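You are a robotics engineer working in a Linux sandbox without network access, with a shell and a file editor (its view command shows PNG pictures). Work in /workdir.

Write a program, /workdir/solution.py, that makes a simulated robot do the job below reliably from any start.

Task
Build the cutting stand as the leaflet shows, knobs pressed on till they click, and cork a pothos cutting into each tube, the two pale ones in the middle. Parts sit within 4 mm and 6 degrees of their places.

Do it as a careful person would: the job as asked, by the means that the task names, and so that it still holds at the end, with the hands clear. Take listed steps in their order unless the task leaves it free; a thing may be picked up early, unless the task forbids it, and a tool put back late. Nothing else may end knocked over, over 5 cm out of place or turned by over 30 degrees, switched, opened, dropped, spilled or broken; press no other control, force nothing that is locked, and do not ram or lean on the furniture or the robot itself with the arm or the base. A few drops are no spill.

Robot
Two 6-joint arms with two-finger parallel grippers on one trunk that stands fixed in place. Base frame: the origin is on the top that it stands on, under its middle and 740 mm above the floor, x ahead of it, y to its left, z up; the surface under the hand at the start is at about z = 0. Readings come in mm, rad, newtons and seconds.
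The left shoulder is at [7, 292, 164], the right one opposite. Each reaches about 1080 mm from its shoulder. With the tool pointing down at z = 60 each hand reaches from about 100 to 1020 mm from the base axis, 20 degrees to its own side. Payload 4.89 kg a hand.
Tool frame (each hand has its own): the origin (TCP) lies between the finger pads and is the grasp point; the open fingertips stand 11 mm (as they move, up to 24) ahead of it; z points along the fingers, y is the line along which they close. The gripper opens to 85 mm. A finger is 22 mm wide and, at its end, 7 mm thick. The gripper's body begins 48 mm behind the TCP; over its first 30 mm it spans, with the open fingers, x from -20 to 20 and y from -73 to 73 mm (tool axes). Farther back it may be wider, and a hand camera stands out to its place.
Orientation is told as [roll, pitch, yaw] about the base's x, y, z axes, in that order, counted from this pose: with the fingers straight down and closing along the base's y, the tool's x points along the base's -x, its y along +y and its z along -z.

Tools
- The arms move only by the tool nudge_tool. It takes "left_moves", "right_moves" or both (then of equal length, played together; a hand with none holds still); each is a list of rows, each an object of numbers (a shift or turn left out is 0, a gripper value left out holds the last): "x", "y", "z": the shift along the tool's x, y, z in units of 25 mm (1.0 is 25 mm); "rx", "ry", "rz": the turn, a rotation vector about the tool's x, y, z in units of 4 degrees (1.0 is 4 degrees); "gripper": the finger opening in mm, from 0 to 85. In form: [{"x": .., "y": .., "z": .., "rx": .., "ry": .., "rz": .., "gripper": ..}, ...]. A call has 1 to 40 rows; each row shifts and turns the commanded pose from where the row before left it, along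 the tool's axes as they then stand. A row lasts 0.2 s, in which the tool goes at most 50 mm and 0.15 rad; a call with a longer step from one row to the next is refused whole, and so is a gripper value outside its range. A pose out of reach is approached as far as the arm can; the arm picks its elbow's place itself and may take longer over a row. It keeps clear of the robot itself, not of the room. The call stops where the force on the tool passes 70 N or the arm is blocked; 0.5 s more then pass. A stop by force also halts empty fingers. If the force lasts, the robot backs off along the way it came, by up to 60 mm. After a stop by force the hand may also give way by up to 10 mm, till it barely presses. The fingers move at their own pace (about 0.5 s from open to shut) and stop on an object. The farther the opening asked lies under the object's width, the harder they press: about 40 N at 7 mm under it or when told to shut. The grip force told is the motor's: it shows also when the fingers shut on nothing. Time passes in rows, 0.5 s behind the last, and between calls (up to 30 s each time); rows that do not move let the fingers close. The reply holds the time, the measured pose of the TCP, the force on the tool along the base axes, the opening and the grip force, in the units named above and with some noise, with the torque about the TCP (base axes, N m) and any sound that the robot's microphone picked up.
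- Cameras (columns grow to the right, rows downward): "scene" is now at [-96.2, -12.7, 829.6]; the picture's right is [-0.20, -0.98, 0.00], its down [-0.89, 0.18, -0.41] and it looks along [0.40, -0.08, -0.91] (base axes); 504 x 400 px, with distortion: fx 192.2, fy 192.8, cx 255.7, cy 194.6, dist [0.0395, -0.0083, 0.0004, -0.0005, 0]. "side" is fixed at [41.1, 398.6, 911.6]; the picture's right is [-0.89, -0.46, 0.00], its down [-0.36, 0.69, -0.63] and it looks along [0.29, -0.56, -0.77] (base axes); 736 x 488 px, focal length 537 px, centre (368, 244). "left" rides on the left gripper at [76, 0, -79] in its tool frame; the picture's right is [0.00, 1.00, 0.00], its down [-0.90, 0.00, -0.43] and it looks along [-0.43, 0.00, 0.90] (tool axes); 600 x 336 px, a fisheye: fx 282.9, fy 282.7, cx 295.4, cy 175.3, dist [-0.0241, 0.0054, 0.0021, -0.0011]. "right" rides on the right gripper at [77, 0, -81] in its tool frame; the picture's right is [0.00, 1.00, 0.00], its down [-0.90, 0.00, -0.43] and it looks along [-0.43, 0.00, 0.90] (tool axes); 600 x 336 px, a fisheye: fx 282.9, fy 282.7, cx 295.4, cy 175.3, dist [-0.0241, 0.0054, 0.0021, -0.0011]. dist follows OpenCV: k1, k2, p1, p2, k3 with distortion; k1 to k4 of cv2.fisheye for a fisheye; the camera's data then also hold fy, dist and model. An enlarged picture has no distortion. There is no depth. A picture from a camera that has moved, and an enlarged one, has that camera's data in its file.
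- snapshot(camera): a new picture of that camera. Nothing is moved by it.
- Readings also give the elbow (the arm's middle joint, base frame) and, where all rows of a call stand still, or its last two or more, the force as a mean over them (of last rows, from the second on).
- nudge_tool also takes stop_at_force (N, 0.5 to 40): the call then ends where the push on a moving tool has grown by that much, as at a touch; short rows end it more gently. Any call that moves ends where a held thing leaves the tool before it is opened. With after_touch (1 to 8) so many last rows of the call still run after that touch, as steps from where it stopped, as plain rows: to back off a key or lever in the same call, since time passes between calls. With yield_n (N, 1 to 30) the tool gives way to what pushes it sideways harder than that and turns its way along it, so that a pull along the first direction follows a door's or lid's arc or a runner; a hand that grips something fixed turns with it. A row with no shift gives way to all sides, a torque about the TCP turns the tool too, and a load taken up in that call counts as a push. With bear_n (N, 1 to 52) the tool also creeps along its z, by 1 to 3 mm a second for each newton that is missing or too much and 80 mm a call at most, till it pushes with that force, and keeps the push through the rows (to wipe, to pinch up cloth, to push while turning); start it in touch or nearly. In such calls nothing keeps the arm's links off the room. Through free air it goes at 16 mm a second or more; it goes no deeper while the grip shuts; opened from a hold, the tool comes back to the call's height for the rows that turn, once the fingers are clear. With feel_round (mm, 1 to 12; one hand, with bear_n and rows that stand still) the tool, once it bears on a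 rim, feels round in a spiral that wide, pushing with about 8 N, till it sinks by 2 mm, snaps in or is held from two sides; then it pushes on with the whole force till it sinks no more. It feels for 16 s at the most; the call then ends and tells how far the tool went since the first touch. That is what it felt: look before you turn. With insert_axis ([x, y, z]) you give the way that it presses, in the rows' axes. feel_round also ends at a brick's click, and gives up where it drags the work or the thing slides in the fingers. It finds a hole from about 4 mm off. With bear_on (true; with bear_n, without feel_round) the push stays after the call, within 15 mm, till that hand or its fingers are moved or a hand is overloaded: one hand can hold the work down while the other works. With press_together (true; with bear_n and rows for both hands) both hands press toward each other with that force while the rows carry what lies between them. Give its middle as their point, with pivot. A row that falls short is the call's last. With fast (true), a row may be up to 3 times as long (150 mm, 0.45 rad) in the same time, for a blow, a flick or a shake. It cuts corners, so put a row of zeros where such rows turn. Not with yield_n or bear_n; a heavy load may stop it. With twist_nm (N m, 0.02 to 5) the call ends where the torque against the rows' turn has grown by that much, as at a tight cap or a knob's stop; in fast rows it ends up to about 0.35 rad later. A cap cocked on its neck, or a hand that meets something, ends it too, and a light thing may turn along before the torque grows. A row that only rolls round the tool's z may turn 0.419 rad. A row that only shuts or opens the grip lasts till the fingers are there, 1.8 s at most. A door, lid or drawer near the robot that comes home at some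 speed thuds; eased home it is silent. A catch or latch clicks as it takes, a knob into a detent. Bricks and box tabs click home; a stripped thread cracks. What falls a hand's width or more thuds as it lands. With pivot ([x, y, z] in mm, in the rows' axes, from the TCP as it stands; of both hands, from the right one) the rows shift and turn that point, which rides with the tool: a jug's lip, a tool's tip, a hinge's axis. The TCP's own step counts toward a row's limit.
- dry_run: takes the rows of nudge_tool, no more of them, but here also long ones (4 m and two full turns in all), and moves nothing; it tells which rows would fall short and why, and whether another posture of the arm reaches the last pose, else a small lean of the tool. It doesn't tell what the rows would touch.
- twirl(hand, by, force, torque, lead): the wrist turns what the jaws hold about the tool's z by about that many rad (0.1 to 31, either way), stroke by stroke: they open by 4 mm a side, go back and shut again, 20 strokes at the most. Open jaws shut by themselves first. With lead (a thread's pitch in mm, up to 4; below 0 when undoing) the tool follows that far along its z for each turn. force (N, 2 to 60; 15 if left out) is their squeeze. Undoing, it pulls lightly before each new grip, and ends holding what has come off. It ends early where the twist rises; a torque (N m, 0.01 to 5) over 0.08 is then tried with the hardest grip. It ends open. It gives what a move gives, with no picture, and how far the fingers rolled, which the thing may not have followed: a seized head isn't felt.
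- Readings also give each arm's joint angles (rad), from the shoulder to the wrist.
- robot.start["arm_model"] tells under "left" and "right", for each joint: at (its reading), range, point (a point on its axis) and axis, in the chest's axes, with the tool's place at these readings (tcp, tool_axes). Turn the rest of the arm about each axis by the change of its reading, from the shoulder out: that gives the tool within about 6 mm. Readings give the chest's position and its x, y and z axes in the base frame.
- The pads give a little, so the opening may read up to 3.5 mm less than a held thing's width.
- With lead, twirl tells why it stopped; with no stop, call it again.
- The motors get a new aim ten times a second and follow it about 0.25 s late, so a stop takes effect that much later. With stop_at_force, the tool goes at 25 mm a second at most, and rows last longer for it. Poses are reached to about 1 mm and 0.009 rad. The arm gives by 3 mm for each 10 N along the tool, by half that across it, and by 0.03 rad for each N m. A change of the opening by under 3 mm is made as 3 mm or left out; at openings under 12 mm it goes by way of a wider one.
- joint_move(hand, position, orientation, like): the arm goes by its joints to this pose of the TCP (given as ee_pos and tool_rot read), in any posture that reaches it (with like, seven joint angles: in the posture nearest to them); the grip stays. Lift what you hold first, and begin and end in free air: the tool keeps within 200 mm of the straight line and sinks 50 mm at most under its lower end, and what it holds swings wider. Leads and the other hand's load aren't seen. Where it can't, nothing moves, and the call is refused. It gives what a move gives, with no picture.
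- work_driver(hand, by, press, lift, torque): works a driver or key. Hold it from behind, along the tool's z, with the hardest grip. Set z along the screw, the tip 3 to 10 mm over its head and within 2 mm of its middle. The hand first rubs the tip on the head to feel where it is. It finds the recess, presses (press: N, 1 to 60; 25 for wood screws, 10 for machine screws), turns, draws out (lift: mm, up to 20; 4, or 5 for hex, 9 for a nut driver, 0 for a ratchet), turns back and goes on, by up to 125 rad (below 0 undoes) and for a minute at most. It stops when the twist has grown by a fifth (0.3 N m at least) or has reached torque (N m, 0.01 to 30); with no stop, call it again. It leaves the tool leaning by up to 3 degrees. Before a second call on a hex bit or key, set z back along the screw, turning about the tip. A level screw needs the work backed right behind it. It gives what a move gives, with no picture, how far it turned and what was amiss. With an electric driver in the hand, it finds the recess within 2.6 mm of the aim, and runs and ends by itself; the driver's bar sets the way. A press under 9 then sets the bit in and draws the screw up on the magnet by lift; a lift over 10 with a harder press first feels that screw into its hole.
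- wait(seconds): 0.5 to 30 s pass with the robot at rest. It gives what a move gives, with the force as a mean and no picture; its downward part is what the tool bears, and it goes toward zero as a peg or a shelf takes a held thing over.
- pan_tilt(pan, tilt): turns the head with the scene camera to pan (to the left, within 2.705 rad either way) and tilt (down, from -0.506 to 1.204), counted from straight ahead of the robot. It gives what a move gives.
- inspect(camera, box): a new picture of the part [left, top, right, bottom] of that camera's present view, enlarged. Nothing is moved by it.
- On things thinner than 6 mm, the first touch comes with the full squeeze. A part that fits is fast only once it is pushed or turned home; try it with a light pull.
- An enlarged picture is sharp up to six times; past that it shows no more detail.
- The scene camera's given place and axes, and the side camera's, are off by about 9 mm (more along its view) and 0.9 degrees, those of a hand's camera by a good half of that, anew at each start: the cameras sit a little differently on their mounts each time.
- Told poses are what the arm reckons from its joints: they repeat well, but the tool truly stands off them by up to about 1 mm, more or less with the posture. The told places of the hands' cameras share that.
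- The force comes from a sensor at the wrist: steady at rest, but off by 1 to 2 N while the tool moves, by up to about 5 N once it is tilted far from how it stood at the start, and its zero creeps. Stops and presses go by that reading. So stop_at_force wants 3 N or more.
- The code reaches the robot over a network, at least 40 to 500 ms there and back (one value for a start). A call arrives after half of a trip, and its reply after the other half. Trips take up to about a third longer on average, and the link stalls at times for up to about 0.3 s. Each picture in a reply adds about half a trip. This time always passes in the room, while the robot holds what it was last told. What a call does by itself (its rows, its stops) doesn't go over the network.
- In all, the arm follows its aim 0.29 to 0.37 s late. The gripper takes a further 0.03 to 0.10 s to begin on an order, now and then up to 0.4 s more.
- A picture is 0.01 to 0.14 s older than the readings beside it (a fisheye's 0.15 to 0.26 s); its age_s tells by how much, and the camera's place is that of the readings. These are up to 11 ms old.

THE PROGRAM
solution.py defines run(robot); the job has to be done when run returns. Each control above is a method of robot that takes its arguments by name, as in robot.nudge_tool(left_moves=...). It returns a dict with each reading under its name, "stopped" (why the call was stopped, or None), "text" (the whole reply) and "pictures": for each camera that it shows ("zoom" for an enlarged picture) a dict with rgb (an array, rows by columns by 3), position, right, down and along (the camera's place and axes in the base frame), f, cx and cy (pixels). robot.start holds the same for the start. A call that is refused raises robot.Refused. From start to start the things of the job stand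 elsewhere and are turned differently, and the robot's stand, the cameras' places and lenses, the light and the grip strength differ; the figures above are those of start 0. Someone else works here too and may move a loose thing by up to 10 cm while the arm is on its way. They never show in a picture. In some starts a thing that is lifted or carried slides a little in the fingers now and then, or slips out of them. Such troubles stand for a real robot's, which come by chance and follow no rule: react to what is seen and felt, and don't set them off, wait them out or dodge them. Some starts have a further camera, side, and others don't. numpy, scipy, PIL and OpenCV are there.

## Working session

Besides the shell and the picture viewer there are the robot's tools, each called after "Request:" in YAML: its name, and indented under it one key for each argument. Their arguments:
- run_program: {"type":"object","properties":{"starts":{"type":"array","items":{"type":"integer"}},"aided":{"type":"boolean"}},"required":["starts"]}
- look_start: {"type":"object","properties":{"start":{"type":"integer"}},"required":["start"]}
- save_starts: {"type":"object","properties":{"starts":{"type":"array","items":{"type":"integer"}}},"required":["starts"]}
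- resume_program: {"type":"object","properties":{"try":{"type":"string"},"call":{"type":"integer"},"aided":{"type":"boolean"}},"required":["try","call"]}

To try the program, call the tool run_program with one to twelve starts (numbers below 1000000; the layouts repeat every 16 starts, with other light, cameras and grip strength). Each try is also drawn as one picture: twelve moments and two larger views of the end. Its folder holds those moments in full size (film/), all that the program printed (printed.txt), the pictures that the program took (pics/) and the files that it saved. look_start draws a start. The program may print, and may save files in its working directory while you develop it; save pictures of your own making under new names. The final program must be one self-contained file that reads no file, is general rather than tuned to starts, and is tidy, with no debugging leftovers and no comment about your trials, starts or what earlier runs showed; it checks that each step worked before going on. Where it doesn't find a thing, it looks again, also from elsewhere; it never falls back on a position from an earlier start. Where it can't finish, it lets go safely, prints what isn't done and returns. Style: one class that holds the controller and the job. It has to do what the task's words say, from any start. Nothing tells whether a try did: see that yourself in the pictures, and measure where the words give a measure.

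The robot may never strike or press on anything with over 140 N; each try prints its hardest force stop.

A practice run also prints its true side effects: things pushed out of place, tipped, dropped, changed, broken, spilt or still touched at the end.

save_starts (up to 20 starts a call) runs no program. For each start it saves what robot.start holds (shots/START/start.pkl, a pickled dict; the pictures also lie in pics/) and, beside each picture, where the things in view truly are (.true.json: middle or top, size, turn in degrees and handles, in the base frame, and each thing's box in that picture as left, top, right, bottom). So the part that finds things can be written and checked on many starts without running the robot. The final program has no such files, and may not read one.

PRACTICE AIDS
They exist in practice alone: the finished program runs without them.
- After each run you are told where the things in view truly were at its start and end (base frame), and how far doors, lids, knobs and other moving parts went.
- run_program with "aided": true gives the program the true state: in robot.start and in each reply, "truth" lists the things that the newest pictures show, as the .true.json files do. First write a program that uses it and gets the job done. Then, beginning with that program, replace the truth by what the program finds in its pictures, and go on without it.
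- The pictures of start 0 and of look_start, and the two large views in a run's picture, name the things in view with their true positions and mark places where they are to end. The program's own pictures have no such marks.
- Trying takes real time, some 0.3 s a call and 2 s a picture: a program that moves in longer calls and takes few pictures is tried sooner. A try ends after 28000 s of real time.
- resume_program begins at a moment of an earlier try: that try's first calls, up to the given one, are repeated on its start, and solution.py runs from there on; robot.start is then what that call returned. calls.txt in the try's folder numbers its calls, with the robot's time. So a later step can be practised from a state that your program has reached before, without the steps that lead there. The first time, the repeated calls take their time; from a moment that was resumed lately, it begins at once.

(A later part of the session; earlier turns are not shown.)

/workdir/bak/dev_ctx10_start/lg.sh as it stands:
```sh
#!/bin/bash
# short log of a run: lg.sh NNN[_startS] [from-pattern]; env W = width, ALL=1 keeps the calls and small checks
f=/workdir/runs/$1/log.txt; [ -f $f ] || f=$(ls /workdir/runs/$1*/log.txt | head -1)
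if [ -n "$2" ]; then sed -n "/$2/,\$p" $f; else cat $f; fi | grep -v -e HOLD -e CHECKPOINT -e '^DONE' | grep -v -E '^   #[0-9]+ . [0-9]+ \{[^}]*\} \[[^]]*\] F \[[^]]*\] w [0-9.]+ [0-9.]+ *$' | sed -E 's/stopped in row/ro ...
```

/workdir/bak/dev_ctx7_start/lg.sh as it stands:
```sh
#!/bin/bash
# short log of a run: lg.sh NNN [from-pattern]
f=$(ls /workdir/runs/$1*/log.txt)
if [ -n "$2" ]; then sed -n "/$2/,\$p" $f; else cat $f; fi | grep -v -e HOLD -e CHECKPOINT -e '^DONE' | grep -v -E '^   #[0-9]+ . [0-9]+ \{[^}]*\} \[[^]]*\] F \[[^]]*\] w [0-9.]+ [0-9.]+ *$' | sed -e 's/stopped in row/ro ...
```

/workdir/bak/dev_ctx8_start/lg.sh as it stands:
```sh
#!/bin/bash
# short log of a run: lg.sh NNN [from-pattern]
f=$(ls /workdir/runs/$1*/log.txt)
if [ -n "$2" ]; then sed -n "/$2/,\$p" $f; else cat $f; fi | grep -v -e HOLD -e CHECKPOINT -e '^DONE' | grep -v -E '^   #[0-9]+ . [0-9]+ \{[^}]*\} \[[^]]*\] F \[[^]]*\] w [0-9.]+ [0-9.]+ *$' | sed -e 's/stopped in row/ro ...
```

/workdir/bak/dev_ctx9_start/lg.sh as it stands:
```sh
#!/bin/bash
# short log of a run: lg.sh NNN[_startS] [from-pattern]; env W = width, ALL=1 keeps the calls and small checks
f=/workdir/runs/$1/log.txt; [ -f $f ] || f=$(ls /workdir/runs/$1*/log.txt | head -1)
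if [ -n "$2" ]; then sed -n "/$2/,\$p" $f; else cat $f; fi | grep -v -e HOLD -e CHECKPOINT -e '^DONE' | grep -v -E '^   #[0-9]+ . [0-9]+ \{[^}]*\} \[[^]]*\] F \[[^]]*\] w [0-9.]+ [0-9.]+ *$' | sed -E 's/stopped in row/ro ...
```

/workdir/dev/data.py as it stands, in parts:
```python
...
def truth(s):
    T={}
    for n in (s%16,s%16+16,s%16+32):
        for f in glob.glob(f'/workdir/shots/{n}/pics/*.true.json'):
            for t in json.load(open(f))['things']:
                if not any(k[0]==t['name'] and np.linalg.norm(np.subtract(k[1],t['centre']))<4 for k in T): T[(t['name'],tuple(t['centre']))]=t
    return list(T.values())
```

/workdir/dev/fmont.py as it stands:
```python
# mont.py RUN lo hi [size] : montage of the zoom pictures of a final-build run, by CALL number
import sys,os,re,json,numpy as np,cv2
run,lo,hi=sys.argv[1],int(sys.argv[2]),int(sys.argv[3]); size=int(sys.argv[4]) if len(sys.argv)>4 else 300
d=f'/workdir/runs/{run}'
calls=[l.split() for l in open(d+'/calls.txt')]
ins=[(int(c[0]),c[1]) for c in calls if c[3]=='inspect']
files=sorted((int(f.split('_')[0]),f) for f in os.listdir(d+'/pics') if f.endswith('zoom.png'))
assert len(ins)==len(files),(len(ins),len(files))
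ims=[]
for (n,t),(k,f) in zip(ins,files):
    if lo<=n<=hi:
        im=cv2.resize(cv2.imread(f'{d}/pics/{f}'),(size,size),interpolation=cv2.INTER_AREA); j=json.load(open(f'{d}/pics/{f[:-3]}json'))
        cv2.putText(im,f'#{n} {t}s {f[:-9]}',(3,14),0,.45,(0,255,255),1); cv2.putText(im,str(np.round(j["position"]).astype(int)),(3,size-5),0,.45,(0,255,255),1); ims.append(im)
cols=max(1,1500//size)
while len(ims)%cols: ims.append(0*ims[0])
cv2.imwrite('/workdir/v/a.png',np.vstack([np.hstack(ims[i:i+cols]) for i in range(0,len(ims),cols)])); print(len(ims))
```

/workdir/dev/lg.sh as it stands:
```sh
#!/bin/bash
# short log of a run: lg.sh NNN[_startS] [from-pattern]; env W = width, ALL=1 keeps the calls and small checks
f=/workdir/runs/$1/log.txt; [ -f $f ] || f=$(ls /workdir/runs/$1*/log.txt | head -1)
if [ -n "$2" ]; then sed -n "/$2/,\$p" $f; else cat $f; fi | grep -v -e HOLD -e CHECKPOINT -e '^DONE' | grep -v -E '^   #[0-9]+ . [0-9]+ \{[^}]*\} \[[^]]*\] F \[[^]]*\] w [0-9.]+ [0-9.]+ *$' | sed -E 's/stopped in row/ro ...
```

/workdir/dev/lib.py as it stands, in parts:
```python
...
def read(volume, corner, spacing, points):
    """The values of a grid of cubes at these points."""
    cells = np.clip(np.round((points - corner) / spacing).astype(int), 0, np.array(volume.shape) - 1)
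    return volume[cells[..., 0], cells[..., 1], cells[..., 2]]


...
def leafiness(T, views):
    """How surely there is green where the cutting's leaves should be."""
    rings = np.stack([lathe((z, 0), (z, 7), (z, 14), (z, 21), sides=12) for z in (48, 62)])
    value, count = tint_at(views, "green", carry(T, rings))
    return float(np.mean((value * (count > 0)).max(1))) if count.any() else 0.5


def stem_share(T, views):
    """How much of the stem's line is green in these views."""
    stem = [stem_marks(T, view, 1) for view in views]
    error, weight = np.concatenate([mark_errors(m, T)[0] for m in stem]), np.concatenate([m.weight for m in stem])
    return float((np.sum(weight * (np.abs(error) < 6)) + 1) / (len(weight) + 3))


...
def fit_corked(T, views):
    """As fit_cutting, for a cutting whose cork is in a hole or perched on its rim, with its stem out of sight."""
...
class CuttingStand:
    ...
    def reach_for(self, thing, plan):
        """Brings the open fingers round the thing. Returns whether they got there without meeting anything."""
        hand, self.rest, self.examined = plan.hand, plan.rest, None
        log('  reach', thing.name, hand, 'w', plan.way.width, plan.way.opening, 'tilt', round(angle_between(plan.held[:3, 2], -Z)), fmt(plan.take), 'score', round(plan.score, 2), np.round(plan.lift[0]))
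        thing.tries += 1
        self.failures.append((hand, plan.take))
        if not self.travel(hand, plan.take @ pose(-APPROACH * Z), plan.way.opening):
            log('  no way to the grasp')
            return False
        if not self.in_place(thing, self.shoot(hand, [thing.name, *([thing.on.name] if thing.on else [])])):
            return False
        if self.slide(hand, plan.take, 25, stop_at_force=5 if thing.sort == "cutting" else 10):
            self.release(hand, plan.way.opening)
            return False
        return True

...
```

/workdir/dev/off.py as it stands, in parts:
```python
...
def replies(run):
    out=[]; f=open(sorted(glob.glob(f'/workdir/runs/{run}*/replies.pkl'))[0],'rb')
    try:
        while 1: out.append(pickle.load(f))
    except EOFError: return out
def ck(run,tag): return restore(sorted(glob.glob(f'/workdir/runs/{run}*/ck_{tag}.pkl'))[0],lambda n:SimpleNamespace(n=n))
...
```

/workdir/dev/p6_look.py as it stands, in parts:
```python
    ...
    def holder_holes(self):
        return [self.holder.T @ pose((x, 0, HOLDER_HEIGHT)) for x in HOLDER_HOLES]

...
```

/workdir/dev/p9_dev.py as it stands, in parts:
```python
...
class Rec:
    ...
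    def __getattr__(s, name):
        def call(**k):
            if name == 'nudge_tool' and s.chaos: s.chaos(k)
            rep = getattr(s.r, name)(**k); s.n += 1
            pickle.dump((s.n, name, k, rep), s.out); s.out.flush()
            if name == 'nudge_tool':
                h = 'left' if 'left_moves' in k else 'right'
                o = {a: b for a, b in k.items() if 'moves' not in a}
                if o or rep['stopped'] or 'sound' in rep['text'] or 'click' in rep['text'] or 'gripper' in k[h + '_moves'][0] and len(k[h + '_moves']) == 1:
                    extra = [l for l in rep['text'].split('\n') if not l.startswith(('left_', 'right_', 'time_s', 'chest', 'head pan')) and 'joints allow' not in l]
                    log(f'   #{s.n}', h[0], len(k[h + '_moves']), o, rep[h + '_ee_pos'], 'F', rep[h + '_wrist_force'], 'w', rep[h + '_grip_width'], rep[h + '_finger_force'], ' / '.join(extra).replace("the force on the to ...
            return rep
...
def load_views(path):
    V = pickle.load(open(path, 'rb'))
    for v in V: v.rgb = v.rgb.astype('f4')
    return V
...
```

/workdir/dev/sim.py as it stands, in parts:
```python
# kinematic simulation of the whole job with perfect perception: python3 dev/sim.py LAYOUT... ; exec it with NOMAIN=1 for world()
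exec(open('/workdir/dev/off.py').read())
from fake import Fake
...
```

```bash
cd /workdir && python dev/fmont.py 043_start103 1 112 250; W=200 dev/lg.sh 044_start103 | head -48
```

```text
54
 holder first (313.0 -265.0 0.0|z 0.00 0.00 1.00)
 discover upright [(0.95, '(465.5 86.1 9.0|z 0.05 1.00 0.00)'), (0.9, '(472.6 -9.3 9.0|z -0.10 -1.00 0.00)'), (0.35, '(-64.9 -591.0 9.0|z -1.00 0.03 0.00)'), (0.3, '(-28.9 -587.2 18.0|z -0.99 0.11 0.0
 discover knob [(0.95, '(186.7 357.7 0.0|z 0.00 0.00 1.00)'), (0.81, '(240.1 356.0 0.0|z 0.00 0.00 1.00)'), (0.24, '(404.9 -238.6 0.0|z 0.00 0.00 1.00)')]
 heights [(0.11, 1), (0.14, 9), (0.14, 13)]
 heights [(0.08, 2), (0.1, 7), (0.09, 14)]
 heights [(0.06, 1), (0.12, 8), (0.11, 13)]
 heights [(0.15, -1), (0.14, 6), (0.13, 13)]
 discover c[(0.91, '(200.4 -109.6 22.3|z 0.88 -0.48 -0.05)'), (0.89, '(126.6 84.4 18.3|z -0.91 0.42 0.00)'), (0.8, '(451.9 -338.5 13.1|z -0.69 -0.72 0.11)'), (0.55, '(402.0 -215.5 103.6|z -0.11 0.25 0
 examine c15 (409.3 -231.7 99.2|z -0.00 0.00 1.00) 0.58 [18.2 68.3]
 examine c12 (200.4 -109.4 22.6|z 0.88 -0.48 -0.05) 0.91 [0.3 0.3]
ASIDE c12 1.76
 reach c12 left w 27 49 tilt 90 (204.2 -120.5 35.8|z 0.20 0.46 -0.86) score 1.76 [ 0. 0. 60.]
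 set down c12 (120.0 -140.0 17.0|z -0.70 0.70 0.12)
 examine c13 (128.1 83.8 18.2|z -0.91 0.42 0.01) 0.93 [1.5 0.5]
ASIDE c13 -0.23
 reach c13 left w 27 49 tilt 62 (112.7 91.0 35.4|z 0.42 -0.19 -0.89) score -0.23 [ 0. 0. 60.]
 #94 l 1 {} [112.1, 91.2, 36.3] F [0.3, 0.8, 1.4] w 24.4 4.7 row 1 (left hand): the held thing left the tool; 
 set down c13 (540.0 -440.0 25.0|z 0.00 0.99 0.12)
STEP 0
 examine upright 9 (472.7 -9.3 9.0|z -0.10 -0.99 0.00) 0.97 [0. 0.1]
 reach upright 9 left w 36 58 tilt 72 (466.8 -67.1 28.0|z 0.03 0.31 -0.95) score 2.52 [ 0. 0. 60.]
 examine upright 9 (442.5 -67.3 9.0|z -0.09 -1.00 0.00) 0.86 [65.5 0.4]
ASIDE upright 9 1.43
 reach upright 9 left w 36 58 tilt 90 (437.6 -119.1 25.6|z 0.00 -0.00 -1.00) score 1.43 [ 0. 0. 60.]
 set down upright 9 (450.0 -140.0 9.0|z 0.00 1.00 0.00)
 examine upright 9 (452.4 -139.9 9.0|z -0.01 1.00 0.00) 0.96 [2.4 0.4]
 reach upright 9 left w 36 58 tilt 60 (451.8 -62.9 28.1|z 0.00 -0.50 -0.87) score 3.63 [ 0. 0. 60.]
 bias [ 0.3 0.9 -0.1]
 seated upright 9 1 0.76 [-0.1 0.3 -0.4 -0.4 0.1 -0. ]
STEP 1
 examine upright 8 (465.4 85.7 9.0|z 0.05 1.00 0.00) 0.96 [0.4 0.1]
ASIDE upright 8 1.76
 reach upright 8 right w 36 58 tilt 72 (468.5 143.8 28.0|z -0.02 -0.31 -0.95) score 1.76 [ 0. 0. 60.]
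 no way to the grasp
 examine upright 8 (465.3 85.6 9.0|z 0.05 1.00 0.00) 0.98 [0.1 0.1]
ASIDE upright 8 1.76
 reach upright 8 left w 36 58 tilt 72 (468.4 143.7 28.0|z -0.02 -0.31 -0.95) score 1.76 [ 0. 0. 60.]
 set down upright 8 (450.0 40.0 9.0|z 0.00 1.00 0.00)
 examine upright 8 (450.5 39.8 9.0|z -0.00 1.00 0.00) 0.93 [0.6 0. ]
 reach upright 8 right w 36 58 tilt 60 (450.5 102.8 28.1|z 0.00 -0.50 -0.87) score 3.67 [ 0. 0. 60.]
 bias [-0.6 -0.8 -1.1]
 follow plinth 2 (334.9 19.0 0.0|z 0.00 0.00 1.00) 0.9 [0.2 0.1]
 see hold 3 0.73 [ 0.3 0.4 0.7 -0. -0.1 0.4] [(0.73, 0), (0.67, 4), (0.51, 11), (0.42, 30), (0.41, 24), (0.28, 49), (0.23, 44), (0.24, 64), (0.16, 56), (0.17, 80), (0.23, 76)]
 bias [-0.6 -0.8 -0.3]
 seated upright 8 1 0.83 [-0.3 -0.1 0.5 -0. -0.1 0.1]
real 540
```

View /workdir/v/a.png

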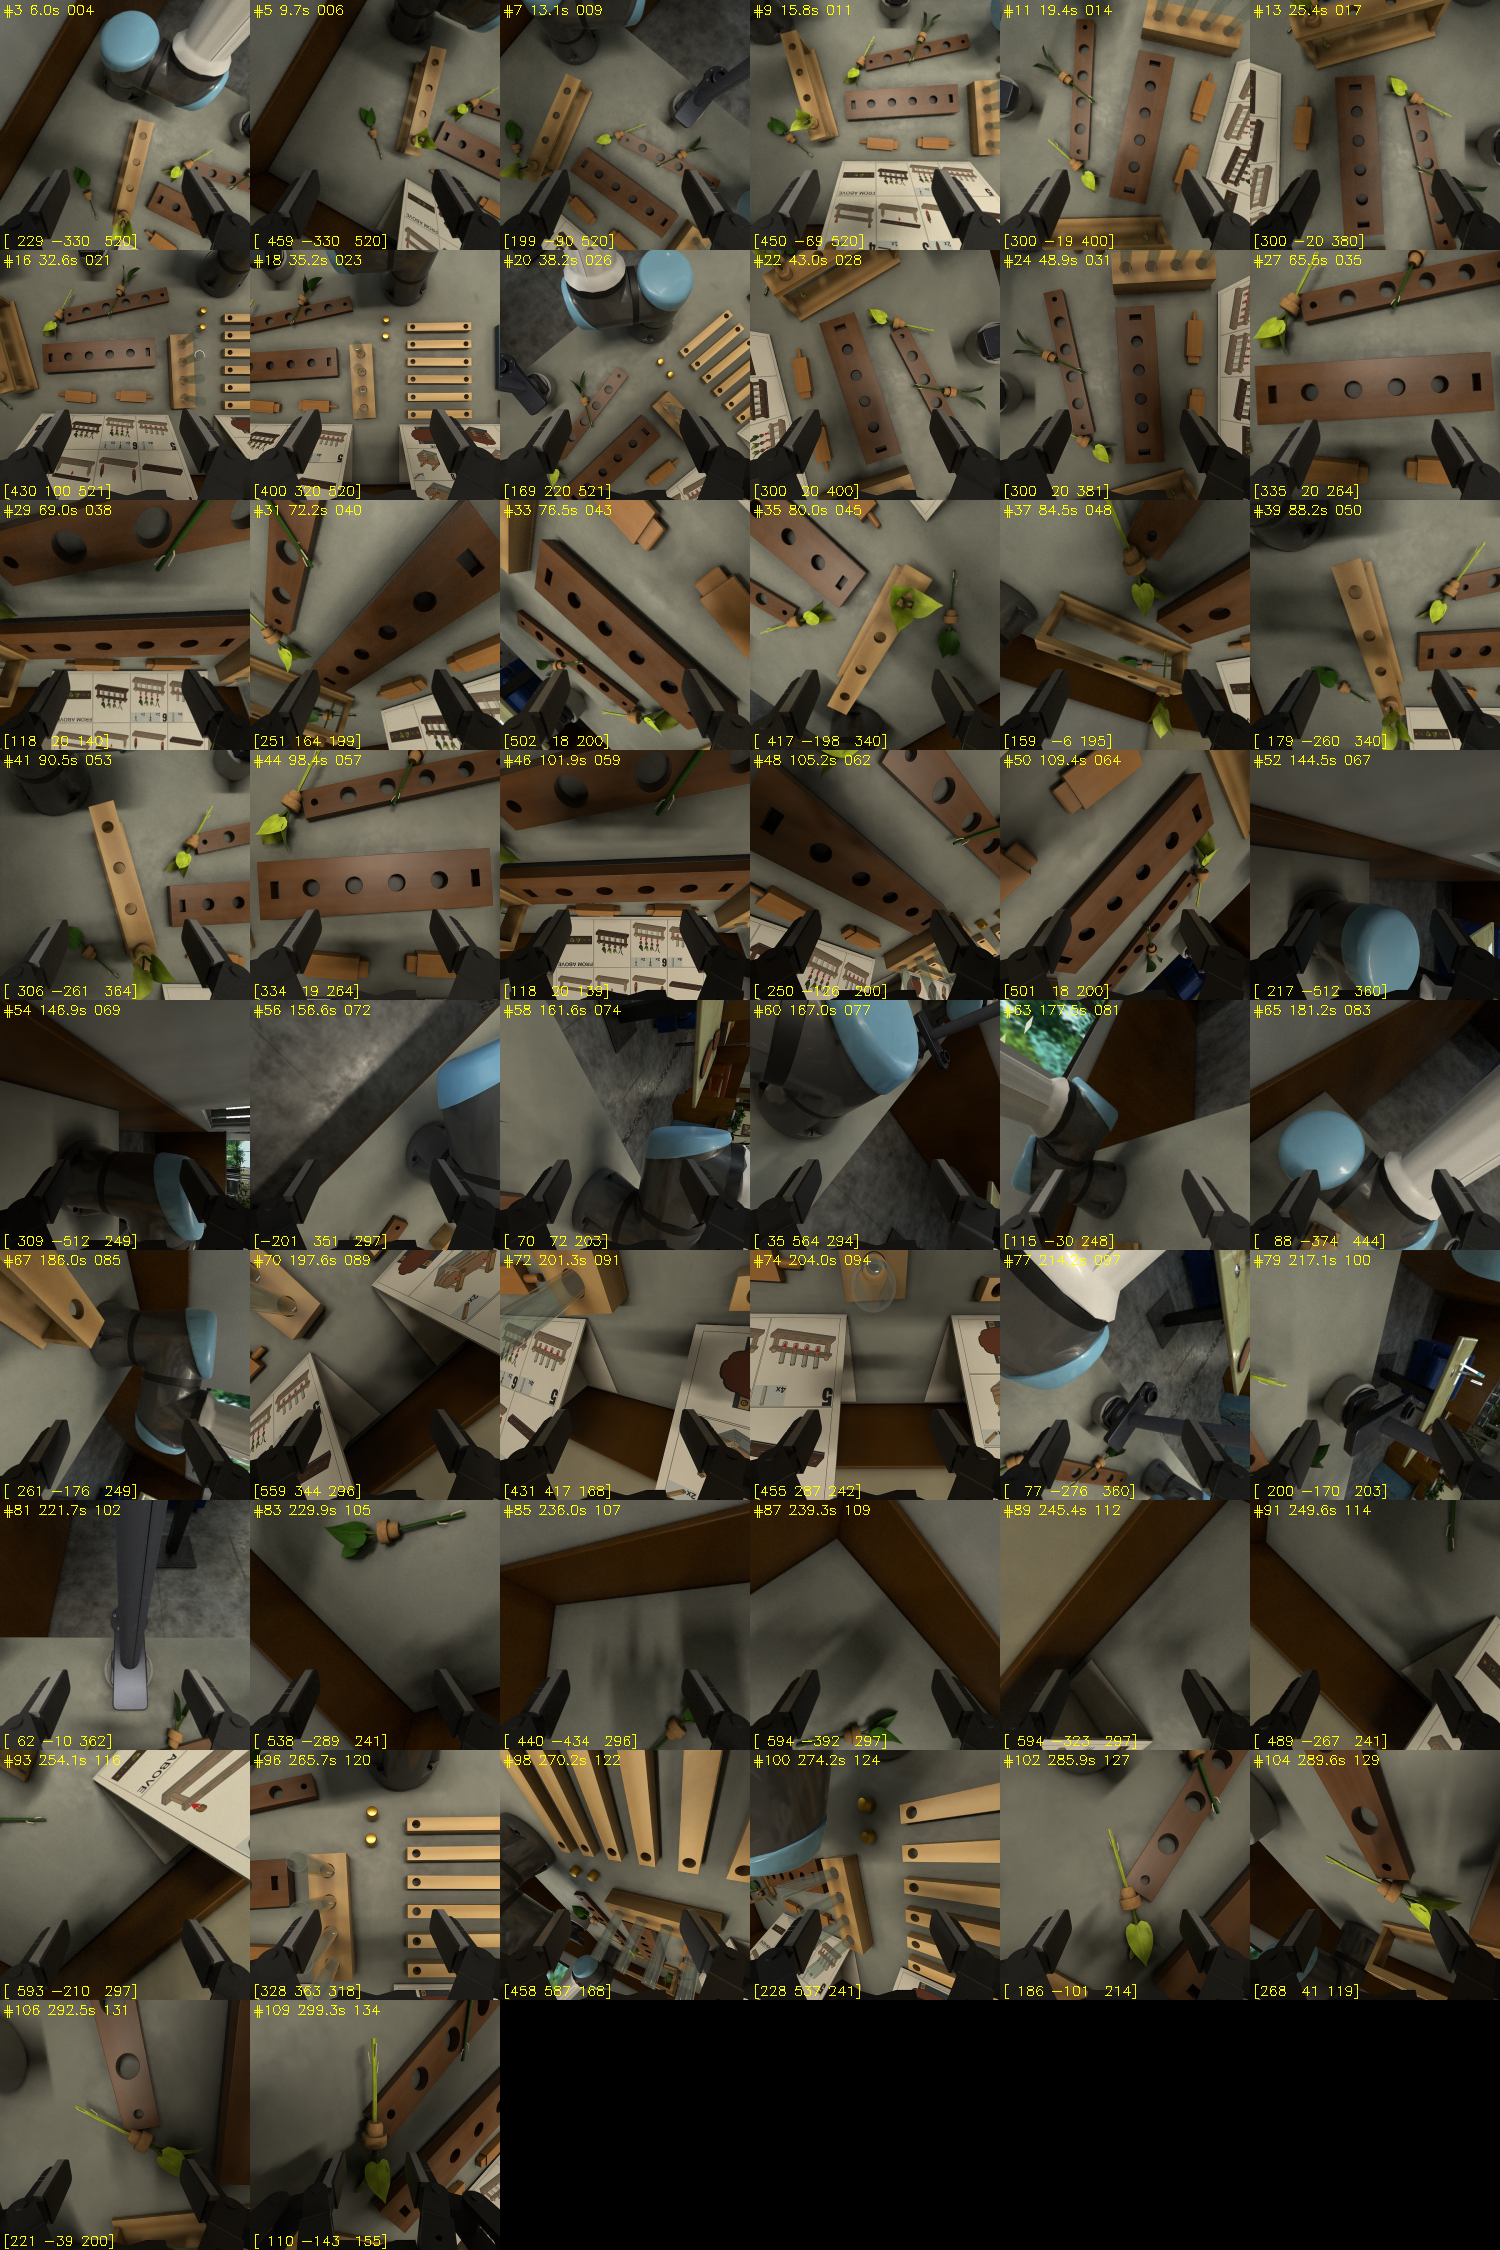

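```bash
cd /workdir; ls runs/*/views_survey.pkl | wc -l; du -sh runs; df -h /workdir | tail -1; for d in runs/03[2-9]_* runs/04*_*; do [ -f $d/log.txt ] && echo "$d $(grep -m1 'discover c' $d/log.txt | grep -o '([0-9.]*, .([-0-9. ]*|' | tr -d "(|'" | awk '{printf "%s z%d  ", $1,$4}')"; done; grep -n "views_\|save_views" dev/p6_look.py; cat dev/data.py | head -30
```

```text
38
15G	runs
/dev/vda        252G   16G   66G  20% /
runs/032_start0 0.92, z16  0.82, z25  0.7, z90  0.67, z14  
runs/032_start1 0.92, z13  0.74, z14  0.61, z13  0.59, z100  
runs/032_start15 0.89, z21  0.85, z13  0.84, z12  0.79, z13  
runs/033_start1 0.93, z13  0.74, z14  0.6, z13  0.59, z100  
runs/033_start12 0.86, z14  0.82, z12  0.82, z66  0.67, z66  
runs/033_start3 0.93, z13  0.89, z13  0.88, z13  0.58, z101  
runs/033_start8 0.9, z14  0.79, z23  0.78, z13  0.74, z18  
runs/034_start12 0.88, z14  0.84, z64  0.81, z12  0.73, z65  0.48, z38  
runs/034_start20 0.95, z13  0.9, z13  0.84, z36  0.77, z21  
runs/034_start29 0.91, z26  0.9, z12  0.76, z13  0.67, z13  
runs/034_start30 0.94, z14  0.89, z13  0.85, z13  0.85, z30  
runs/035_start29 
runs/036_start29 
runs/037_start18 0.91, z26  0.9, z14  0.86, z31  0.85, z13  
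runs/037_start21 0.91, z13  0.9, z11  0.64, z13  0.57, z109  
runs/037_start25 0.93, z14  0.9, z14  0.45, z99  
runs/037_start46 0.94, z13  0.88, z14  0.87, z14  0.86, z30  
runs/038_start22 0.91, z19  0.86, z41  0.82, z12  0.62, z100  0.47, z17  
runs/038_start23 0.9, z18  0.86, z22  0.83, z13  0.5, z99  
runs/038_start26 0.85, z12  0.84, z19  0.8, z14  0.75, z24  
runs/038_start27 0.9, z13  0.89, z29  0.87, z47  0.78, z30  
runs/039_start21 
runs/040_start32 0.9, z16  0.79, z25  0.68, z90  0.63, z12  
runs/040_start33 0.9, z14  0.77, z14  0.6, z13  0.58, z100  
runs/040_start35 0.94, z13  0.9, z13  0.87, z12  0.51, z110  
runs/040_start36 0.94, z13  0.92, z13  0.87, z36  0.76, z20  
runs/041_start26 
runs/042_start39 0.91, z22  0.89, z18  0.8, z13  0.45, z99  
runs/042_start40 0.87, z13  0.79, z23  0.78, z13  0.74, z18  
runs/042_start44 0.88, z13  0.86, z66  0.84, z12  0.69, z66  0.48, z40  
runs/042_start45 0.9, z27  0.89, z12  0.77, z13  0.68, z13  
runs/044_start103 0.91, z22  0.89, z18  0.8, z13  0.55, z103  
runs/045_start103 
179:        save_views(views, 'survey')
293:            save_views(views, f'end{self.robot.n}'); log('  END', self.robot.n, np.round(T[:3].ravel(), 4).tolist())
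import pickle,glob,json,numpy as np
def survey(s): return pickle.load(open(glob.glob(f'/workdir/runs/00[89]_start{s}/log.pkl')[0],'rb'))
def truth(s):
    T={}
    for n in (s%16,s%16+16,s%16+32):
        for f in glob.glob(f'/workdir/shots/{n}/pics/*.true.json'):
            for t in json.load(open(f))['things']:
                if not any(k[0]==t['name'] and np.linalg.norm(np.subtract(k[1],t['centre']))<4 for k in T): T[(t['name'],tuple(t['centre']))]=t
    return list(T.values())
```

```bash
cd /workdir && sed -n 125,215p dev/p6_look.py; cat > /tmp/a.py <<'EOF'
exec(open('/workdir/dev/off.py').read())
import re,io
LOG=io.StringIO()
for d in sorted(glob.glob('/workdir/runs/03[2-9]*/views_survey.pkl')+glob.glob('/workdir/runs/04*/views_survey.pkl')):
    run=d.split('/')[-2]; s=int(run.split('start')[1])
    try: job=ck(run,'stock')
    except Exception as e: print(run,'no ck'); continue
    V=load_views(d); tru=[t for t in truth(s%16) if 'pothos' in t['name']]
    out=[]
    for H in job.holder_holes():
        t=min(tru,key=lambda t:np.linalg.norm(np.subtract(t['centre'],H[:3,3]))); dist=np.linalg.norm(np.subtract(t['centre'],H[:3,3]))
        T,sh=fit_corked(H,V)
        out.append('%s leaf %.2f stem %.2f corked %.2f'%(('IN%2d/%2d'%(dist,t['tilt'])) if dist<22 else 'near   ' if dist<60 else '-      ',leafiness(H,V),stem_share(H,V),sh))
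    print(run[:11].ljust(12),' | '.join(out),flush=True)
EOF
timeout 560 python /tmp/a.py
```

```text
                else:
                    merit[np.abs(Q - Q[best]).max(1) < 0.5] = 0
        return views

    def look_at(self, hand, thing, count, views=()):
        """Adds close views of the thing, up to count."""
        distance = 300 if np.ptp(thing.kind.balls[:, 0]) > 150 else 190
        axis = thing.T[:3, 2] * (thing.sort in ("cutting", "tube"))
        return self.look(hand, self.marks_of(thing), count, distance, [thing.name], views, axis)

    # ------------------------------------------------------------ finding

    def survey(self):
        """Looks over the whole top with both hands, sets their cameras right and notes all that they show."""
        stations = {"right": ((230, -330, 520, 30), (460, -330, 520, 0), (200, -90, 520, 40), (450, -70, 520, 0),
                              (300, -20, 400, -75), (300, -20, 380, 90)),
                    "left": ((430, 100, 520, 0), (400, 320, 520, 0), (170, 220, 520, -40), (300, 20, 400, 75),
                             (300, 20, 380, -90))}
        seen = {hand: [] for hand in HANDS}
        for hand in HANDS[::-1]:
            for x, y, distance, yaw in stations[hand]:
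                if any(self.travel(hand, self.tool_for_view(hand, (x, y, 0), distance, yaw + by), 85) for by in (0, 30, -30, 90)):
                    seen[hand].append(self.shoot(hand))
                if seen["right"] and len(self.blocks["unseen"]) < 3:
                    self.blocks["unseen"].append(block(matches(HOLDER, seen["right"])[0][1], (165, 45, 205)))
                    log('  holder first', fmt(self.blocks["unseen"][-1][0]))
        views = seen["left"] + seen["right"]
        boards = [(shape, matches(shape, views)[0][1]) for shape in (PLINTH, RAIL)]
        for hand in HANDS:
            boards = list(zip((PLINTH, RAIL), calibrate(self.eye[hand], seen[hand], boards)))
        leaflet = matches(LEAFLET, views, ((380, 680), (-300, 250)), turns=(-15, 15))[0][1]
        self.blocks["leaflet"] = leaflet_blocks(leaflet)
        score, second = matches(LEAFLET, views, ((380, 680), (leaflet[1, 3] + 420, 800)), turns=(-9, 9))[0]
        if score > 0.2:
            self.blocks["other kit"] = other_kit_blocks(second)
        self.holder, self.rack = (self.add(sort, locate(KINDS[sort].shape, views)[0][1]) for sort in ("holder", "rack"))
        self.plinth = self.add("plinth", boards[0][1])
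        for _, hole in self.seats("tube")[4:]:
            self.add("tube", hole)
        for view in views:
            veil(view, self.screens())
        self.blocks["walls"] = find_walls(views, leaflet[0, 3] + 205)
        rail = self.add("rail", boards[1][1])
        self.blocks["unseen"] = [block(pose((330, -100, 0)), (400, 570, 70)), block(self.holder.T, (160, 50, 205))]
        for hand in HANDS[::-1]:
            seen[hand] += self.look(hand, self.marks_of(self.plinth), 4, 250, [self.plinth.name, rail.name])
            own = [view for view in seen[hand] if view.eye is self.eye[hand]]
            self.note(self.plinth, calibrate(self.eye[hand], own, boards, (3, 2, 2))[0])
            if hand == "right":
                seen[hand] += self.look(hand, carry(self.holder.T, brick((-130, 0, 130), (-45, 45), [25])), 4, 340)
        views = seen["left"] + seen["right"]
        for sort in ("upright", "knob", "cutting"):
            self.discover(sort, views, TABLE, heights=[0])
        del self.blocks["unseen"][0]
        save_views(views, 'survey')
        for view in views:
            veil(view, self.screens())
        self.unseen = unseen_share(views)

    def discover(self, sort, views, area, heights=(0, 28)):
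        """Notes the things of this sort that the views show in the area and that aren't known yet."""
        kind = KINDS[sort]
        if sort == "cutting":
            holes = self.holder_holes() + [seat for _, seat in self.seats(sort) if self.fitted("rail", STEPS[2][1])]
            found = find_cuttings(views, area, holes, [thing.T for thing in self.all_of(sort) if thing.T is not None])
        else:
            found = find_tubes(views, area) if sort == "tube" else locate(kind.shape, views, kind.count, heights, area=area)
        log('  discover', sort, [(round(s, 2), fmt(T)) for s, T in found[:5]])
        for share, T in found:
            shade = shade_of(T, views) if sort == "cutting" else None
            solid = self.obstacles(["unseen", *(cutting.name for cutting in self.all_of("cutting"))])
            apart_from_all = sort == "cutting" or gap(middle_of(kind.shape, T)[None, None], np.zeros(1), solid) > 2
            missing = sum(thing.shade == shade for thing in self.all_of(sort)) < (2 if shade else kind.count)
            if share > (0.25 if sort == "knob" else 0.5) and apart_from_all and missing:
                self.add(sort, T, shade).sure = share > 0.75

    def search(self, sort, enough, looks=14):
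        """Looks near the last place of such a thing, and where the top was seen least, till there is enough."""
        low = self.obstacles(["top", "unseen", *(thing.name for thing in self.all_of("cutting"))])
        need = self.unseen + 0.01 + sum(100 * np.exp(-np.linalg.norm(CELLS - place, axis=1) / 120)
                                        for place in self.last_seen[sort])
        need *= gap(CELLS[:, None] - np.outer((0, 16), Z), np.zeros(2), low) > 5
        near, views, height = np.linalg.norm(CELLS - CELLS[:, None], axis=2) < 75, [], 190 if sort == "tube" else 75
        for _ in range(looks):
            if enough():
                break
            patch = np.flatnonzero(near[np.argmax(near @ need)])
            points = CELLS[patch[np.argsort(-need[patch])[:16:2]]]
            log('  search', sort, np.round(points.mean(0)))
            before, middles = self.blocks["unseen"], (points.mean(0), *self.last_seen[sort])
            self.blocks["unseen"] = before + [block(pose(middle * (1, 1, 0)), (200, 200, height)) for middle in middles]
032_start0   near    leaf 0.17 stem 0.01 corked 0.14 | -       leaf 0.04 stem 0.01 corked 0.03 | -       leaf 0.00 stem 0.02 corked 0.06 | -       leaf 0.14 stem 0.03 corked 0.06
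032_start1   -       leaf 0.23 stem 0.03 corked 0.08 | -       leaf 0.12 stem 0.01 corked 0.03 | -       leaf 0.12 stem 0.01 corked 0.03 | IN 4/ 0 leaf 1.00 stem 0.86 corked 0.59
032_start15  -       leaf 0.00 stem 0.03 corked 0.00 | -       leaf 0.03 stem 0.01 corked 0.02 | -       leaf 0.00 stem 0.01 corked 0.00 | -       leaf 0.19 stem 0.02 corked 0.12
033_start1   -       leaf 0.23 stem 0.03 corked 0.08 | -       leaf 0.12 stem 0.01 corked 0.03 | -       leaf 0.12 stem 0.01 corked 0.05 | IN 4/ 0 leaf 1.00 stem 0.87 corked 0.59
033_start12  -       leaf 0.00 stem 0.01 corked 0.00 | -       leaf 0.38 stem 0.02 corked 0.16 | -       leaf 0.14 stem 0.01 corked 0.07 | -       leaf 0.28 stem 0.13 corked 0.13
033_start3   -       leaf 0.12 stem 0.01 corked 0.07 | IN 5/ 0 leaf 1.00 stem 0.75 corked 0.38 | -       leaf 0.11 stem 0.01 corked 0.06 | -       leaf 0.12 stem 0.00 corked 0.07
033_start8   -       leaf 0.03 stem 0.01 corked 0.01 | -       leaf 0.00 stem 0.01 corked 0.00 | -       leaf 0.04 stem 0.01 corked 0.00 | -       leaf 0.06 stem 0.01 corked 0.00
034_start12  -       leaf 0.06 stem 0.01 corked 0.00 | -       leaf 0.38 stem 0.02 corked 0.16 | -       leaf 0.15 stem 0.01 corked 0.08 | -       leaf 0.40 stem 0.08 corked 0.20
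034_start20  -       leaf 0.00 stem 0.01 corked 0.00 | -       leaf 0.10 stem 0.01 corked 0.05 | -       leaf 0.12 stem 0.01 corked 0.05 | -       leaf 0.06 stem 0.01 corked 0.03
034_start29  -       leaf 0.00 stem 0.01 corked 0.00 | -       leaf 0.00 stem 0.02 corked 0.00 | -       leaf 0.00 stem 0.01 corked 0.00 | -       leaf 0.00 stem 0.01 corked 0.03
034_start30  -       leaf 0.07 stem 0.01 corked 0.00 | -       leaf 0.29 stem 0.02 corked 0.13 | -       leaf 0.15 stem 0.01 corked 0.09 | -       leaf 0.15 stem 0.01 corked 0.15
037_start18  -       leaf 0.00 stem 0.02 corked 0.00 | -       leaf 0.00 stem 0.02 corked 0.00 | -       leaf 0.07 stem 0.02 corked 0.04 | -       leaf 0.19 stem 0.01 corked 0.14
037_start21  -       leaf 0.05 stem 0.06 corked 0.00 | -       leaf 0.11 stem 0.01 corked 0.03 | IN 4/ 0 leaf 1.00 stem 0.84 corked 0.37 | -       leaf 0.13 stem 0.01 corked 0.09
037_start25  -       leaf 0.13 stem 0.01 corked 0.04 | IN 5/ 0 leaf 1.00 stem 0.84 corked 0.35 | -       leaf 0.22 stem 0.01 corked 0.12 | -       leaf 0.13 stem 0.01 corked 0.07
037_start46  -       leaf 0.17 stem 0.01 corked 0.06 | -       leaf 0.39 stem 0.01 corked 0.16 | -       leaf 0.17 stem 0.01 corked 0.09 | -       leaf 0.18 stem 0.01 corked 0.11
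038_start22  -       leaf 0.05 stem 0.01 corked 0.02 | -       leaf 0.01 stem 0.02 corked 0.04 | -       leaf 0.14 stem 0.01 corked 0.08 | IN 5/ 0 leaf 1.00 stem 0.83 corked 0.62
038_start23  -       leaf 0.08 stem 0.02 corked 0.04 | -       leaf 0.00 stem 0.01 corked 0.01 | -       leaf 0.00 stem 0.02 corked 0.10 | IN 5/ 0 leaf 1.00 stem 0.82 corked 0.41
038_start26  -       leaf 0.03 stem 0.01 corked 0.03 | -       leaf 0.00 stem 0.01 corked 0.00 | -       leaf 0.00 stem 0.02 corked 0.01 | -       leaf 0.15 stem 0.01 corked 0.12
038_start27  -       leaf 0.15 stem 0.01 corked 0.08 | -       leaf 0.00 stem 0.01 corked 0.00 | -       leaf 0.01 stem 0.01 corked 0.00 | -       leaf 0.00 stem 0.01 corked 0.01
040_start32  near    leaf 0.17 stem 0.01 corked 0.13 | -       leaf 0.00 stem 0.01 corked 0.03 | -       leaf 0.06 stem 0.03 corked 0.06 | -       leaf 0.16 stem 0.05 corked 0.08
040_start33  -       leaf 0.20 stem 0.01 corked 0.09 | -       leaf 0.11 stem 0.01 corked 0.03 | -       leaf 0.13 stem 0.01 corked 0.03 | IN 5/ 0 leaf 1.00 stem 0.91 corked 0.46
040_start35  -       leaf 0.12 stem 0.01 corked 0.07 | IN 6/ 0 leaf 1.00 stem 0.83 corked 0.37 | -       leaf 0.11 stem 0.01 corked 0.06 | -       leaf 0.15 stem 0.01 corked 0.07
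040_start36  -       leaf 0.00 stem 0.01 corked 0.00 | -       leaf 0.10 stem 0.01 corked 0.05 | -       leaf 0.11 stem 0.01 corked 0.05 | -       leaf 0.06 stem 0.01 corked 0.06
042_start39  -       leaf 0.09 stem 0.02 corked 0.07 | -       leaf 0.01 stem 0.01 corked 0.00 | -       leaf 0.00 stem 0.01 corked 0.04 | IN 6/ 0 leaf 1.00 stem 0.79 corked 0.40
042_start40  -       leaf 0.00 stem 0.01 corked 0.02 | -       leaf 0.04 stem 0.01 corked 0.03 | -       leaf 0.00 stem 0.01 corked 0.01 | -       leaf 0.12 stem 0.01 corked 0.05
042_start44  -       leaf 0.06 stem 0.01 corked 0.00 | -       leaf 0.40 stem 0.01 corked 0.15 | -       leaf 0.13 stem 0.01 corked 0.06 | -       leaf 0.31 stem 0.12 corked 0.15
042_start45  -       leaf 0.00 stem 0.03 corked 0.00 | -       leaf 0.07 stem 0.01 corked 0.01 | -       leaf 0.00 stem 0.01 corked 0.00 | -       leaf 0.00 stem 0.01 corked 0.00
044_start103 no ck
```

```bash
cd /workdir && cat dev/ed.py; grep -n "def fit_corked" -A16 dev/p4_find.py; grep -n "def find_cuttings" -A12 dev/p4_find.py; grep -n "find_cuttings" dev/*.py | grep -v lib.py; grep -n "def send" -A32 dev/p5_motion.py; grep -n "def pick" -A34 dev/p7_job.py; grep -h -o "stopped in row [0-9]* ([a-z]* hand): [a-zA-Z (]*" runs/0[34]*/log.txt | sed 's/row [0-9]* ([a-z]* hand)//' | sort | uniq -c; grep -h "leant" runs/0[34]*/log.txt | cut -c1-300 | head
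```

```text
def sub(f,*pairs):
    f='/workdir/dev/'+f; s=open(f).read()
    for a,b in pairs:
        assert a in s,(f,a)
        s=s.replace(a,b)
    open(f,'w').write(s)
def between(f,a,b,new):
    f='/workdir/dev/'+f; s=open(f).read(); i=s.index(a); j=s.index(b,i) if b else len(s)
    open(f,'w').write(s[:i]+new+s[j:])
241:def fit_corked(T, views):
242-    """As fit_cutting, for a cutting whose cork is in a hole or perched on its rim, with its stem out of sight."""
243-    fits = [fit(HEAD, shifted(T, height * Z), views, FREE[:, :3], (5, 3, 2), firmness=3.0) for height in (0, 6.5, 13)]
244-    log('    heights', [(round(s, 2), round(F[2, 3] - T[2, 3])) for F, s in fits])
245-    T, edges = max(fits[:1] + [found for found in fits if found[0][2, 3] > T[2, 3] + 5],
246-                   key=lambda found: found[1] + 0.1 * ramp(found[0][2, 3] - T[2, 3], 5, 9))
247-    inside = tint_at(views, "cork", carry(T, lathe((5, 7), (11, 7), sides=6)))[0].mean()
248-    log('    corked', round(edges, 2), round(inside, 2), round(leafiness(T, views), 2))
249-    return T, float(np.sqrt(inside * (0.3 + 0.7 * max(edges, 0))) * leafiness(T, views))
250-
251-
252-def same_cutting(A, B):
253-    """Whether two poses lean on the same cork or the same stem."""
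254-    off = A[:3, 3] - B[:3, 3] + 6 * (A[:3, 2] - B[:3, 2])
255-    stem = carry(np.linalg.inv(B) @ A, np.outer((-30, -55, -80), Z))
256-    astray = np.linalg.norm(stem - np.outer(np.clip(stem[:, 2], -95, 60), Z), axis=1)
257-    return np.linalg.norm(off * (1, 1, 0.6)) < (19 if angle_between(A[:3, 2], B[:3, 2]) > 35 else 24) or np.median(astray) < 9
260:def find_cuttings(views, area, holes, known):
261-    """The cuttings in the area or in the holes, but for those at the known poses, as (agreement, pose), best first."""
262-    kept = [(1, T) for T in known]
263-    fits = [fit_cutting(T, views)[::-1] for _, T in cutting_matches(views, area)[:32]]
264-    fits += [fit_corked(T, views)[::-1] for T in holes if tint_at(views, "green", carry(T, 50 * Z))[1] > 1]
265-    for score, T in sorted(fits, key=lambda match: -match[0]):
266-        if score > 0.4 and not any(same_cutting(T, better) for _, better in kept):
267-            kept.append((score, T))
268-    return kept[len(known):]
269-
270-
271-def shade_of(T, views):
272-    """Whether the cutting is dark or pale, by the hue of its stem and its leaves."""
dev/p4_find.py:260:def find_cuttings(views, area, holes, known):
dev/p6_look.py:189:            found = find_cuttings(views, area, holes, [thing.T for thing in self.all_of(sort) if thing.T is not None])
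dev/p6_look.py:251:                found += find_cuttings(views, around(place, 60), [], others)
dev/t2.py:6:    m=find_cuttings(A,((0,660),(-520,150)),[d['holder']@pose((x,0,102)) for x in (-108,-36,36,108)])
54:    def send(self, hand, poses, opening=None, **options):
55-        """Plays tool poses, one a row. Returns why the robot stopped early, or None."""
56-        stopped = None
57-        while len(poses) and not stopped:
58-            poses = in_rows([self.aim[hand], *poses])
59-            now, poses = poses[:40], poses[40:]
60-            rows = [row_between(A, B) for A, B in zip([self.aim[hand], *now], now)]
61-            if opening is not None:
62-                rows[0]["gripper"] = self.opening[hand] = float(opening)
63-            self.state = self.robot.nudge_tool(**{hand + "_moves": rows}, **options)
64-            tool, stopped, opening = self.tool(hand), self.state["stopped"], None
65-            self.clicks += "heard:" in self.state["text"] and "snap" in self.state["text"]
66-            off, twist = apart(now[-1], tool)
67-            if not stopped and off > 2.5 and "out of reach" in self.state["text"]:
68-                stopped = "out of reach"
69-                self.bumps[hand].append(joints_for(self.arms[hand], now[-1:])[0][0])
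70-            self.aim[hand] = tool if stopped or off > 2.5 or twist > 1.2 else now[-1].copy()
71-            if stopped and "left the tool" in stopped and self.squeezes(hand):
72-                passed = np.argmin([sum(apart(T, tool)) for T in now])
73-                poses, stopped = np.concatenate([now[max(passed, 1):], poses]), None
74-        return stopped
75-
76-    def slide(self, hand, goal, speed=150, **options):
77-        """Moves the tool on a straight line, at this speed in mm a second."""
78-        way, twist = apart(self.aim[hand], goal)
79-        rows = int(np.ceil(max(way / (0.2 * speed), twist / 7, 1)))
80-        return self.send(hand, between(self.aim[hand], goal, np.arange(1, rows + 1) / rows), **options)
81-
82-    def grip(self, hand, opening):
83-        self.send(hand, [self.aim[hand]], opening)
84-
85-    def settle(self, hand):
86-        self.send(hand, [self.aim[hand]] * 2)
223:    def pick(self, thing, plan):
224-        """Takes the thing by the planned grasp and lifts it. Returns whether the hand holds it."""
225-        hand, way = plan.hand, plan.way
226-        if not self.reach_for(thing, plan):
227-            return False
228-        for under in thing.kind.closing:
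229-            self.grip(hand, way.width - under)
230-            if thing.sort == "cutting" and self.squeezes(hand):
231-                self.settle(hand)
232-                if self.state[hand + "_finger_force"] > 1.4:
233-                    break
234-        if not self.holds(hand) or abs(self.width(hand) - way.width + 1) > (9 if thing.sort == "cutting" else 4):
235-            log('  grasp failed')
236-            self.release(hand, way.opening)
237-            if thing.sort == "tube" and thing.tries > 1:
238-                self.forget(thing, thing.T[:3, 3])
239-            return False
240-        self.failures.pop()
241-        off = twist_between(plan.held, np.linalg.inv(self.tool(hand)) @ thing.T)
242-        self.note_hold(hand, thing, twisted(plan.held, off * (1, 0, 1, 0, 1, 0)))
243-        origin = thing.T
244-        self.note(thing, None)
245-        self.shoot(hand); log('  HOLD0', thing.name, self.robot.n, np.round(thing.held[:3].ravel(), 4).tolist())
246-        for shift in plan.lift:
247-            self.slide(hand, shifted(plan.take, shift), 70)
248-            if not self.still_held(hand, thing, origin):
249-                return False
250-        return True
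251-
252-    def shove(self, slides):
253-        """Slides the holder by the best of these shifts, or first clears its way. Returns whether either was tried."""
254-        plan, holder = self.plan_shove(slides), self.holder
255-        log('SHOVE', len(slides), plan and round(plan.score, 2), plan and np.round(plan.lift[0]))
256-        if plan is None:
257-            return False
    723 stopped in : FORCE
     23 stopped in : it sank and bears again
      6 stopped in : the arm was blocked
      1 stopped in : the arm was blocked (forearm on something outside
      2 stopped in : the arm was blocked (hand on something outside
      2 stopped in : the arm was blocked (upper arm on something outside
     86 stopped in : the held thing left the tool
   #59 r 18 {} [307.1, -378.4, 132.5] F [1.3, 3.1, 0.0] w 85.1 0.1 the right upper arm leant on something, up to 82 N / hardest press of base, trunk or arm so far: 77 N / stops so far: 1 / stopped in row 18 (right hand): the arm was blocked (upper arm on something outside); the commanded pose is now
   #359 r 18 {} [548.0, -341.1, 148.5] F [-0.2, 0.1, -0.1] w 85.2 0.0 the right upper arm leant on something, up to 88 N / hardest press of base, trunk or arm so far: 82 N / stops so far: 1 / stopped in row 17 (right hand): the arm was blocked (upper arm on something outside); the commanded pose is 
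   #2 r 16 {} [256.4, -268.9, 420.1] F [-0.1, 1.1, 0.0] w 85.2 0.1 the right forearm leant on something, up to 34 N / hardest press of base, trunk or arm so far: 32 N / stops so far: 1 / stopped in row 15 (right hand): the arm was blocked; the commanded pose is now the measured one
   #3 r 10 {} [257.0, -270.1, 418.9] F [0.0, 0.8, 0.1] w 85.2 0.0 the right forearm leant on something, up to 66 N / hardest press of base, trunk or arm so far: 62 N / stops so far: 2 / stopped in row 3 (right hand): the arm was blocked (forearm on something outside); the commanded pose is now the m
   #288 l 14 {} [441.9, 229.9, 377.2] F [0.5, -1.3, 0.2] w 85.2 0.1 the left wrist leant on something, up to 24 N / hardest press of base, trunk or arm so far: 62 N / stops so far: 3 / stopped in row 12 (left hand): the arm was blocked; the commanded pose is now the measured one
   #289 l 11 {} [441.8, 228.4, 376.7] F [1.7, -1.4, 0.3] w 85.2 0.1 the left wrist leant on something, up to 39 N / hardest press of base, trunk or arm so far: 62 N / stops so far: 4 / stopped in row 3 (left hand): the arm was blocked (hand on something outside); the commanded pose is now the measur
   #290 l 16 {} [441.8, 226.6, 377.0] F [1.1, -1.3, 0.4] w 85.2 0.0 the left wrist leant on something, up to 18 N / hardest press of base, trunk or arm so far: 62 N / stops so far: 5 / stopped in row 3 (left hand): the arm was blocked; the commanded pose is now the measured one
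   #291 l 9 {} [440.5, 223.3, 375.9] F [1.1, -1.2, 0.1] w 85.2 0.1 the left wrist leant on something, up to 70 N / hardest press of base, trunk or arm so far: 62 N / stops so far: 6 / stopped in row 3 (left hand): the arm was blocked; the commanded pose is now the measured one
   #502 l 20 {} [427.0, 201.1, 382.1] F [0.8, -1.1, 0.5] w 84.9 0.1 the left wrist leant on something, up to 89 N / hardest press of base, trunk or arm so far: 62 N / stops so far: 7 / stopped in row 12 (left hand): the arm was blocked (hand on something outside); the commanded pose is now the measu
   #503 l 39 {} [425.2, 197.4, 380.4] F [0.8, -0.9, 1.4] w 84.9 0.1 the left wrist leant on something, up to 32 N / hardest press of base, trunk or arm so far: 62 N / stops so far: 8 / stopped in row 4 (left hand): the arm was blocked; the commanded pose is now the measured one
```

```bash
cd /workdir && cat > /tmp/a.py <<'EOF'
exec(open('/workdir/dev/off.py').read())
D=[]
for run in ('040_start32','042_start45','044_start103'):
    R=[e for e in replies(run) if e[1]=='nudge_tool']
    for a,b in zip(R,R[1:]):
        h='left' if 'left_moves' in a[2] else 'right'
        if a[2].get('stop_at_force') in(5,10) and not a[3]['stopped'] and h+'_moves' in b[2] and len(b[2][h+'_moves'])==1:
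            D.append(np.subtract(b[3][h+'_ee_pos'],a[3][h+'_ee_pos']))
    del R
print(np.round(np.linalg.norm(D,axis=1),1))
EOF
python /tmp/a.py
```

```text
[0.1 0.1 0.1 0.1 0.1 0.2 0.1 0.  0.1 0.1 0.2 0.2 0.1 0.2 0.1 0.2 0.  0.
 0.1 0.1 0.1 0.6 0.2 0.1 0.2 0.2 0.3 0.4 0.4 0.1 0.1 0.2 0.  0.9 0.  0.
 0.2 0.2 1.2]
```

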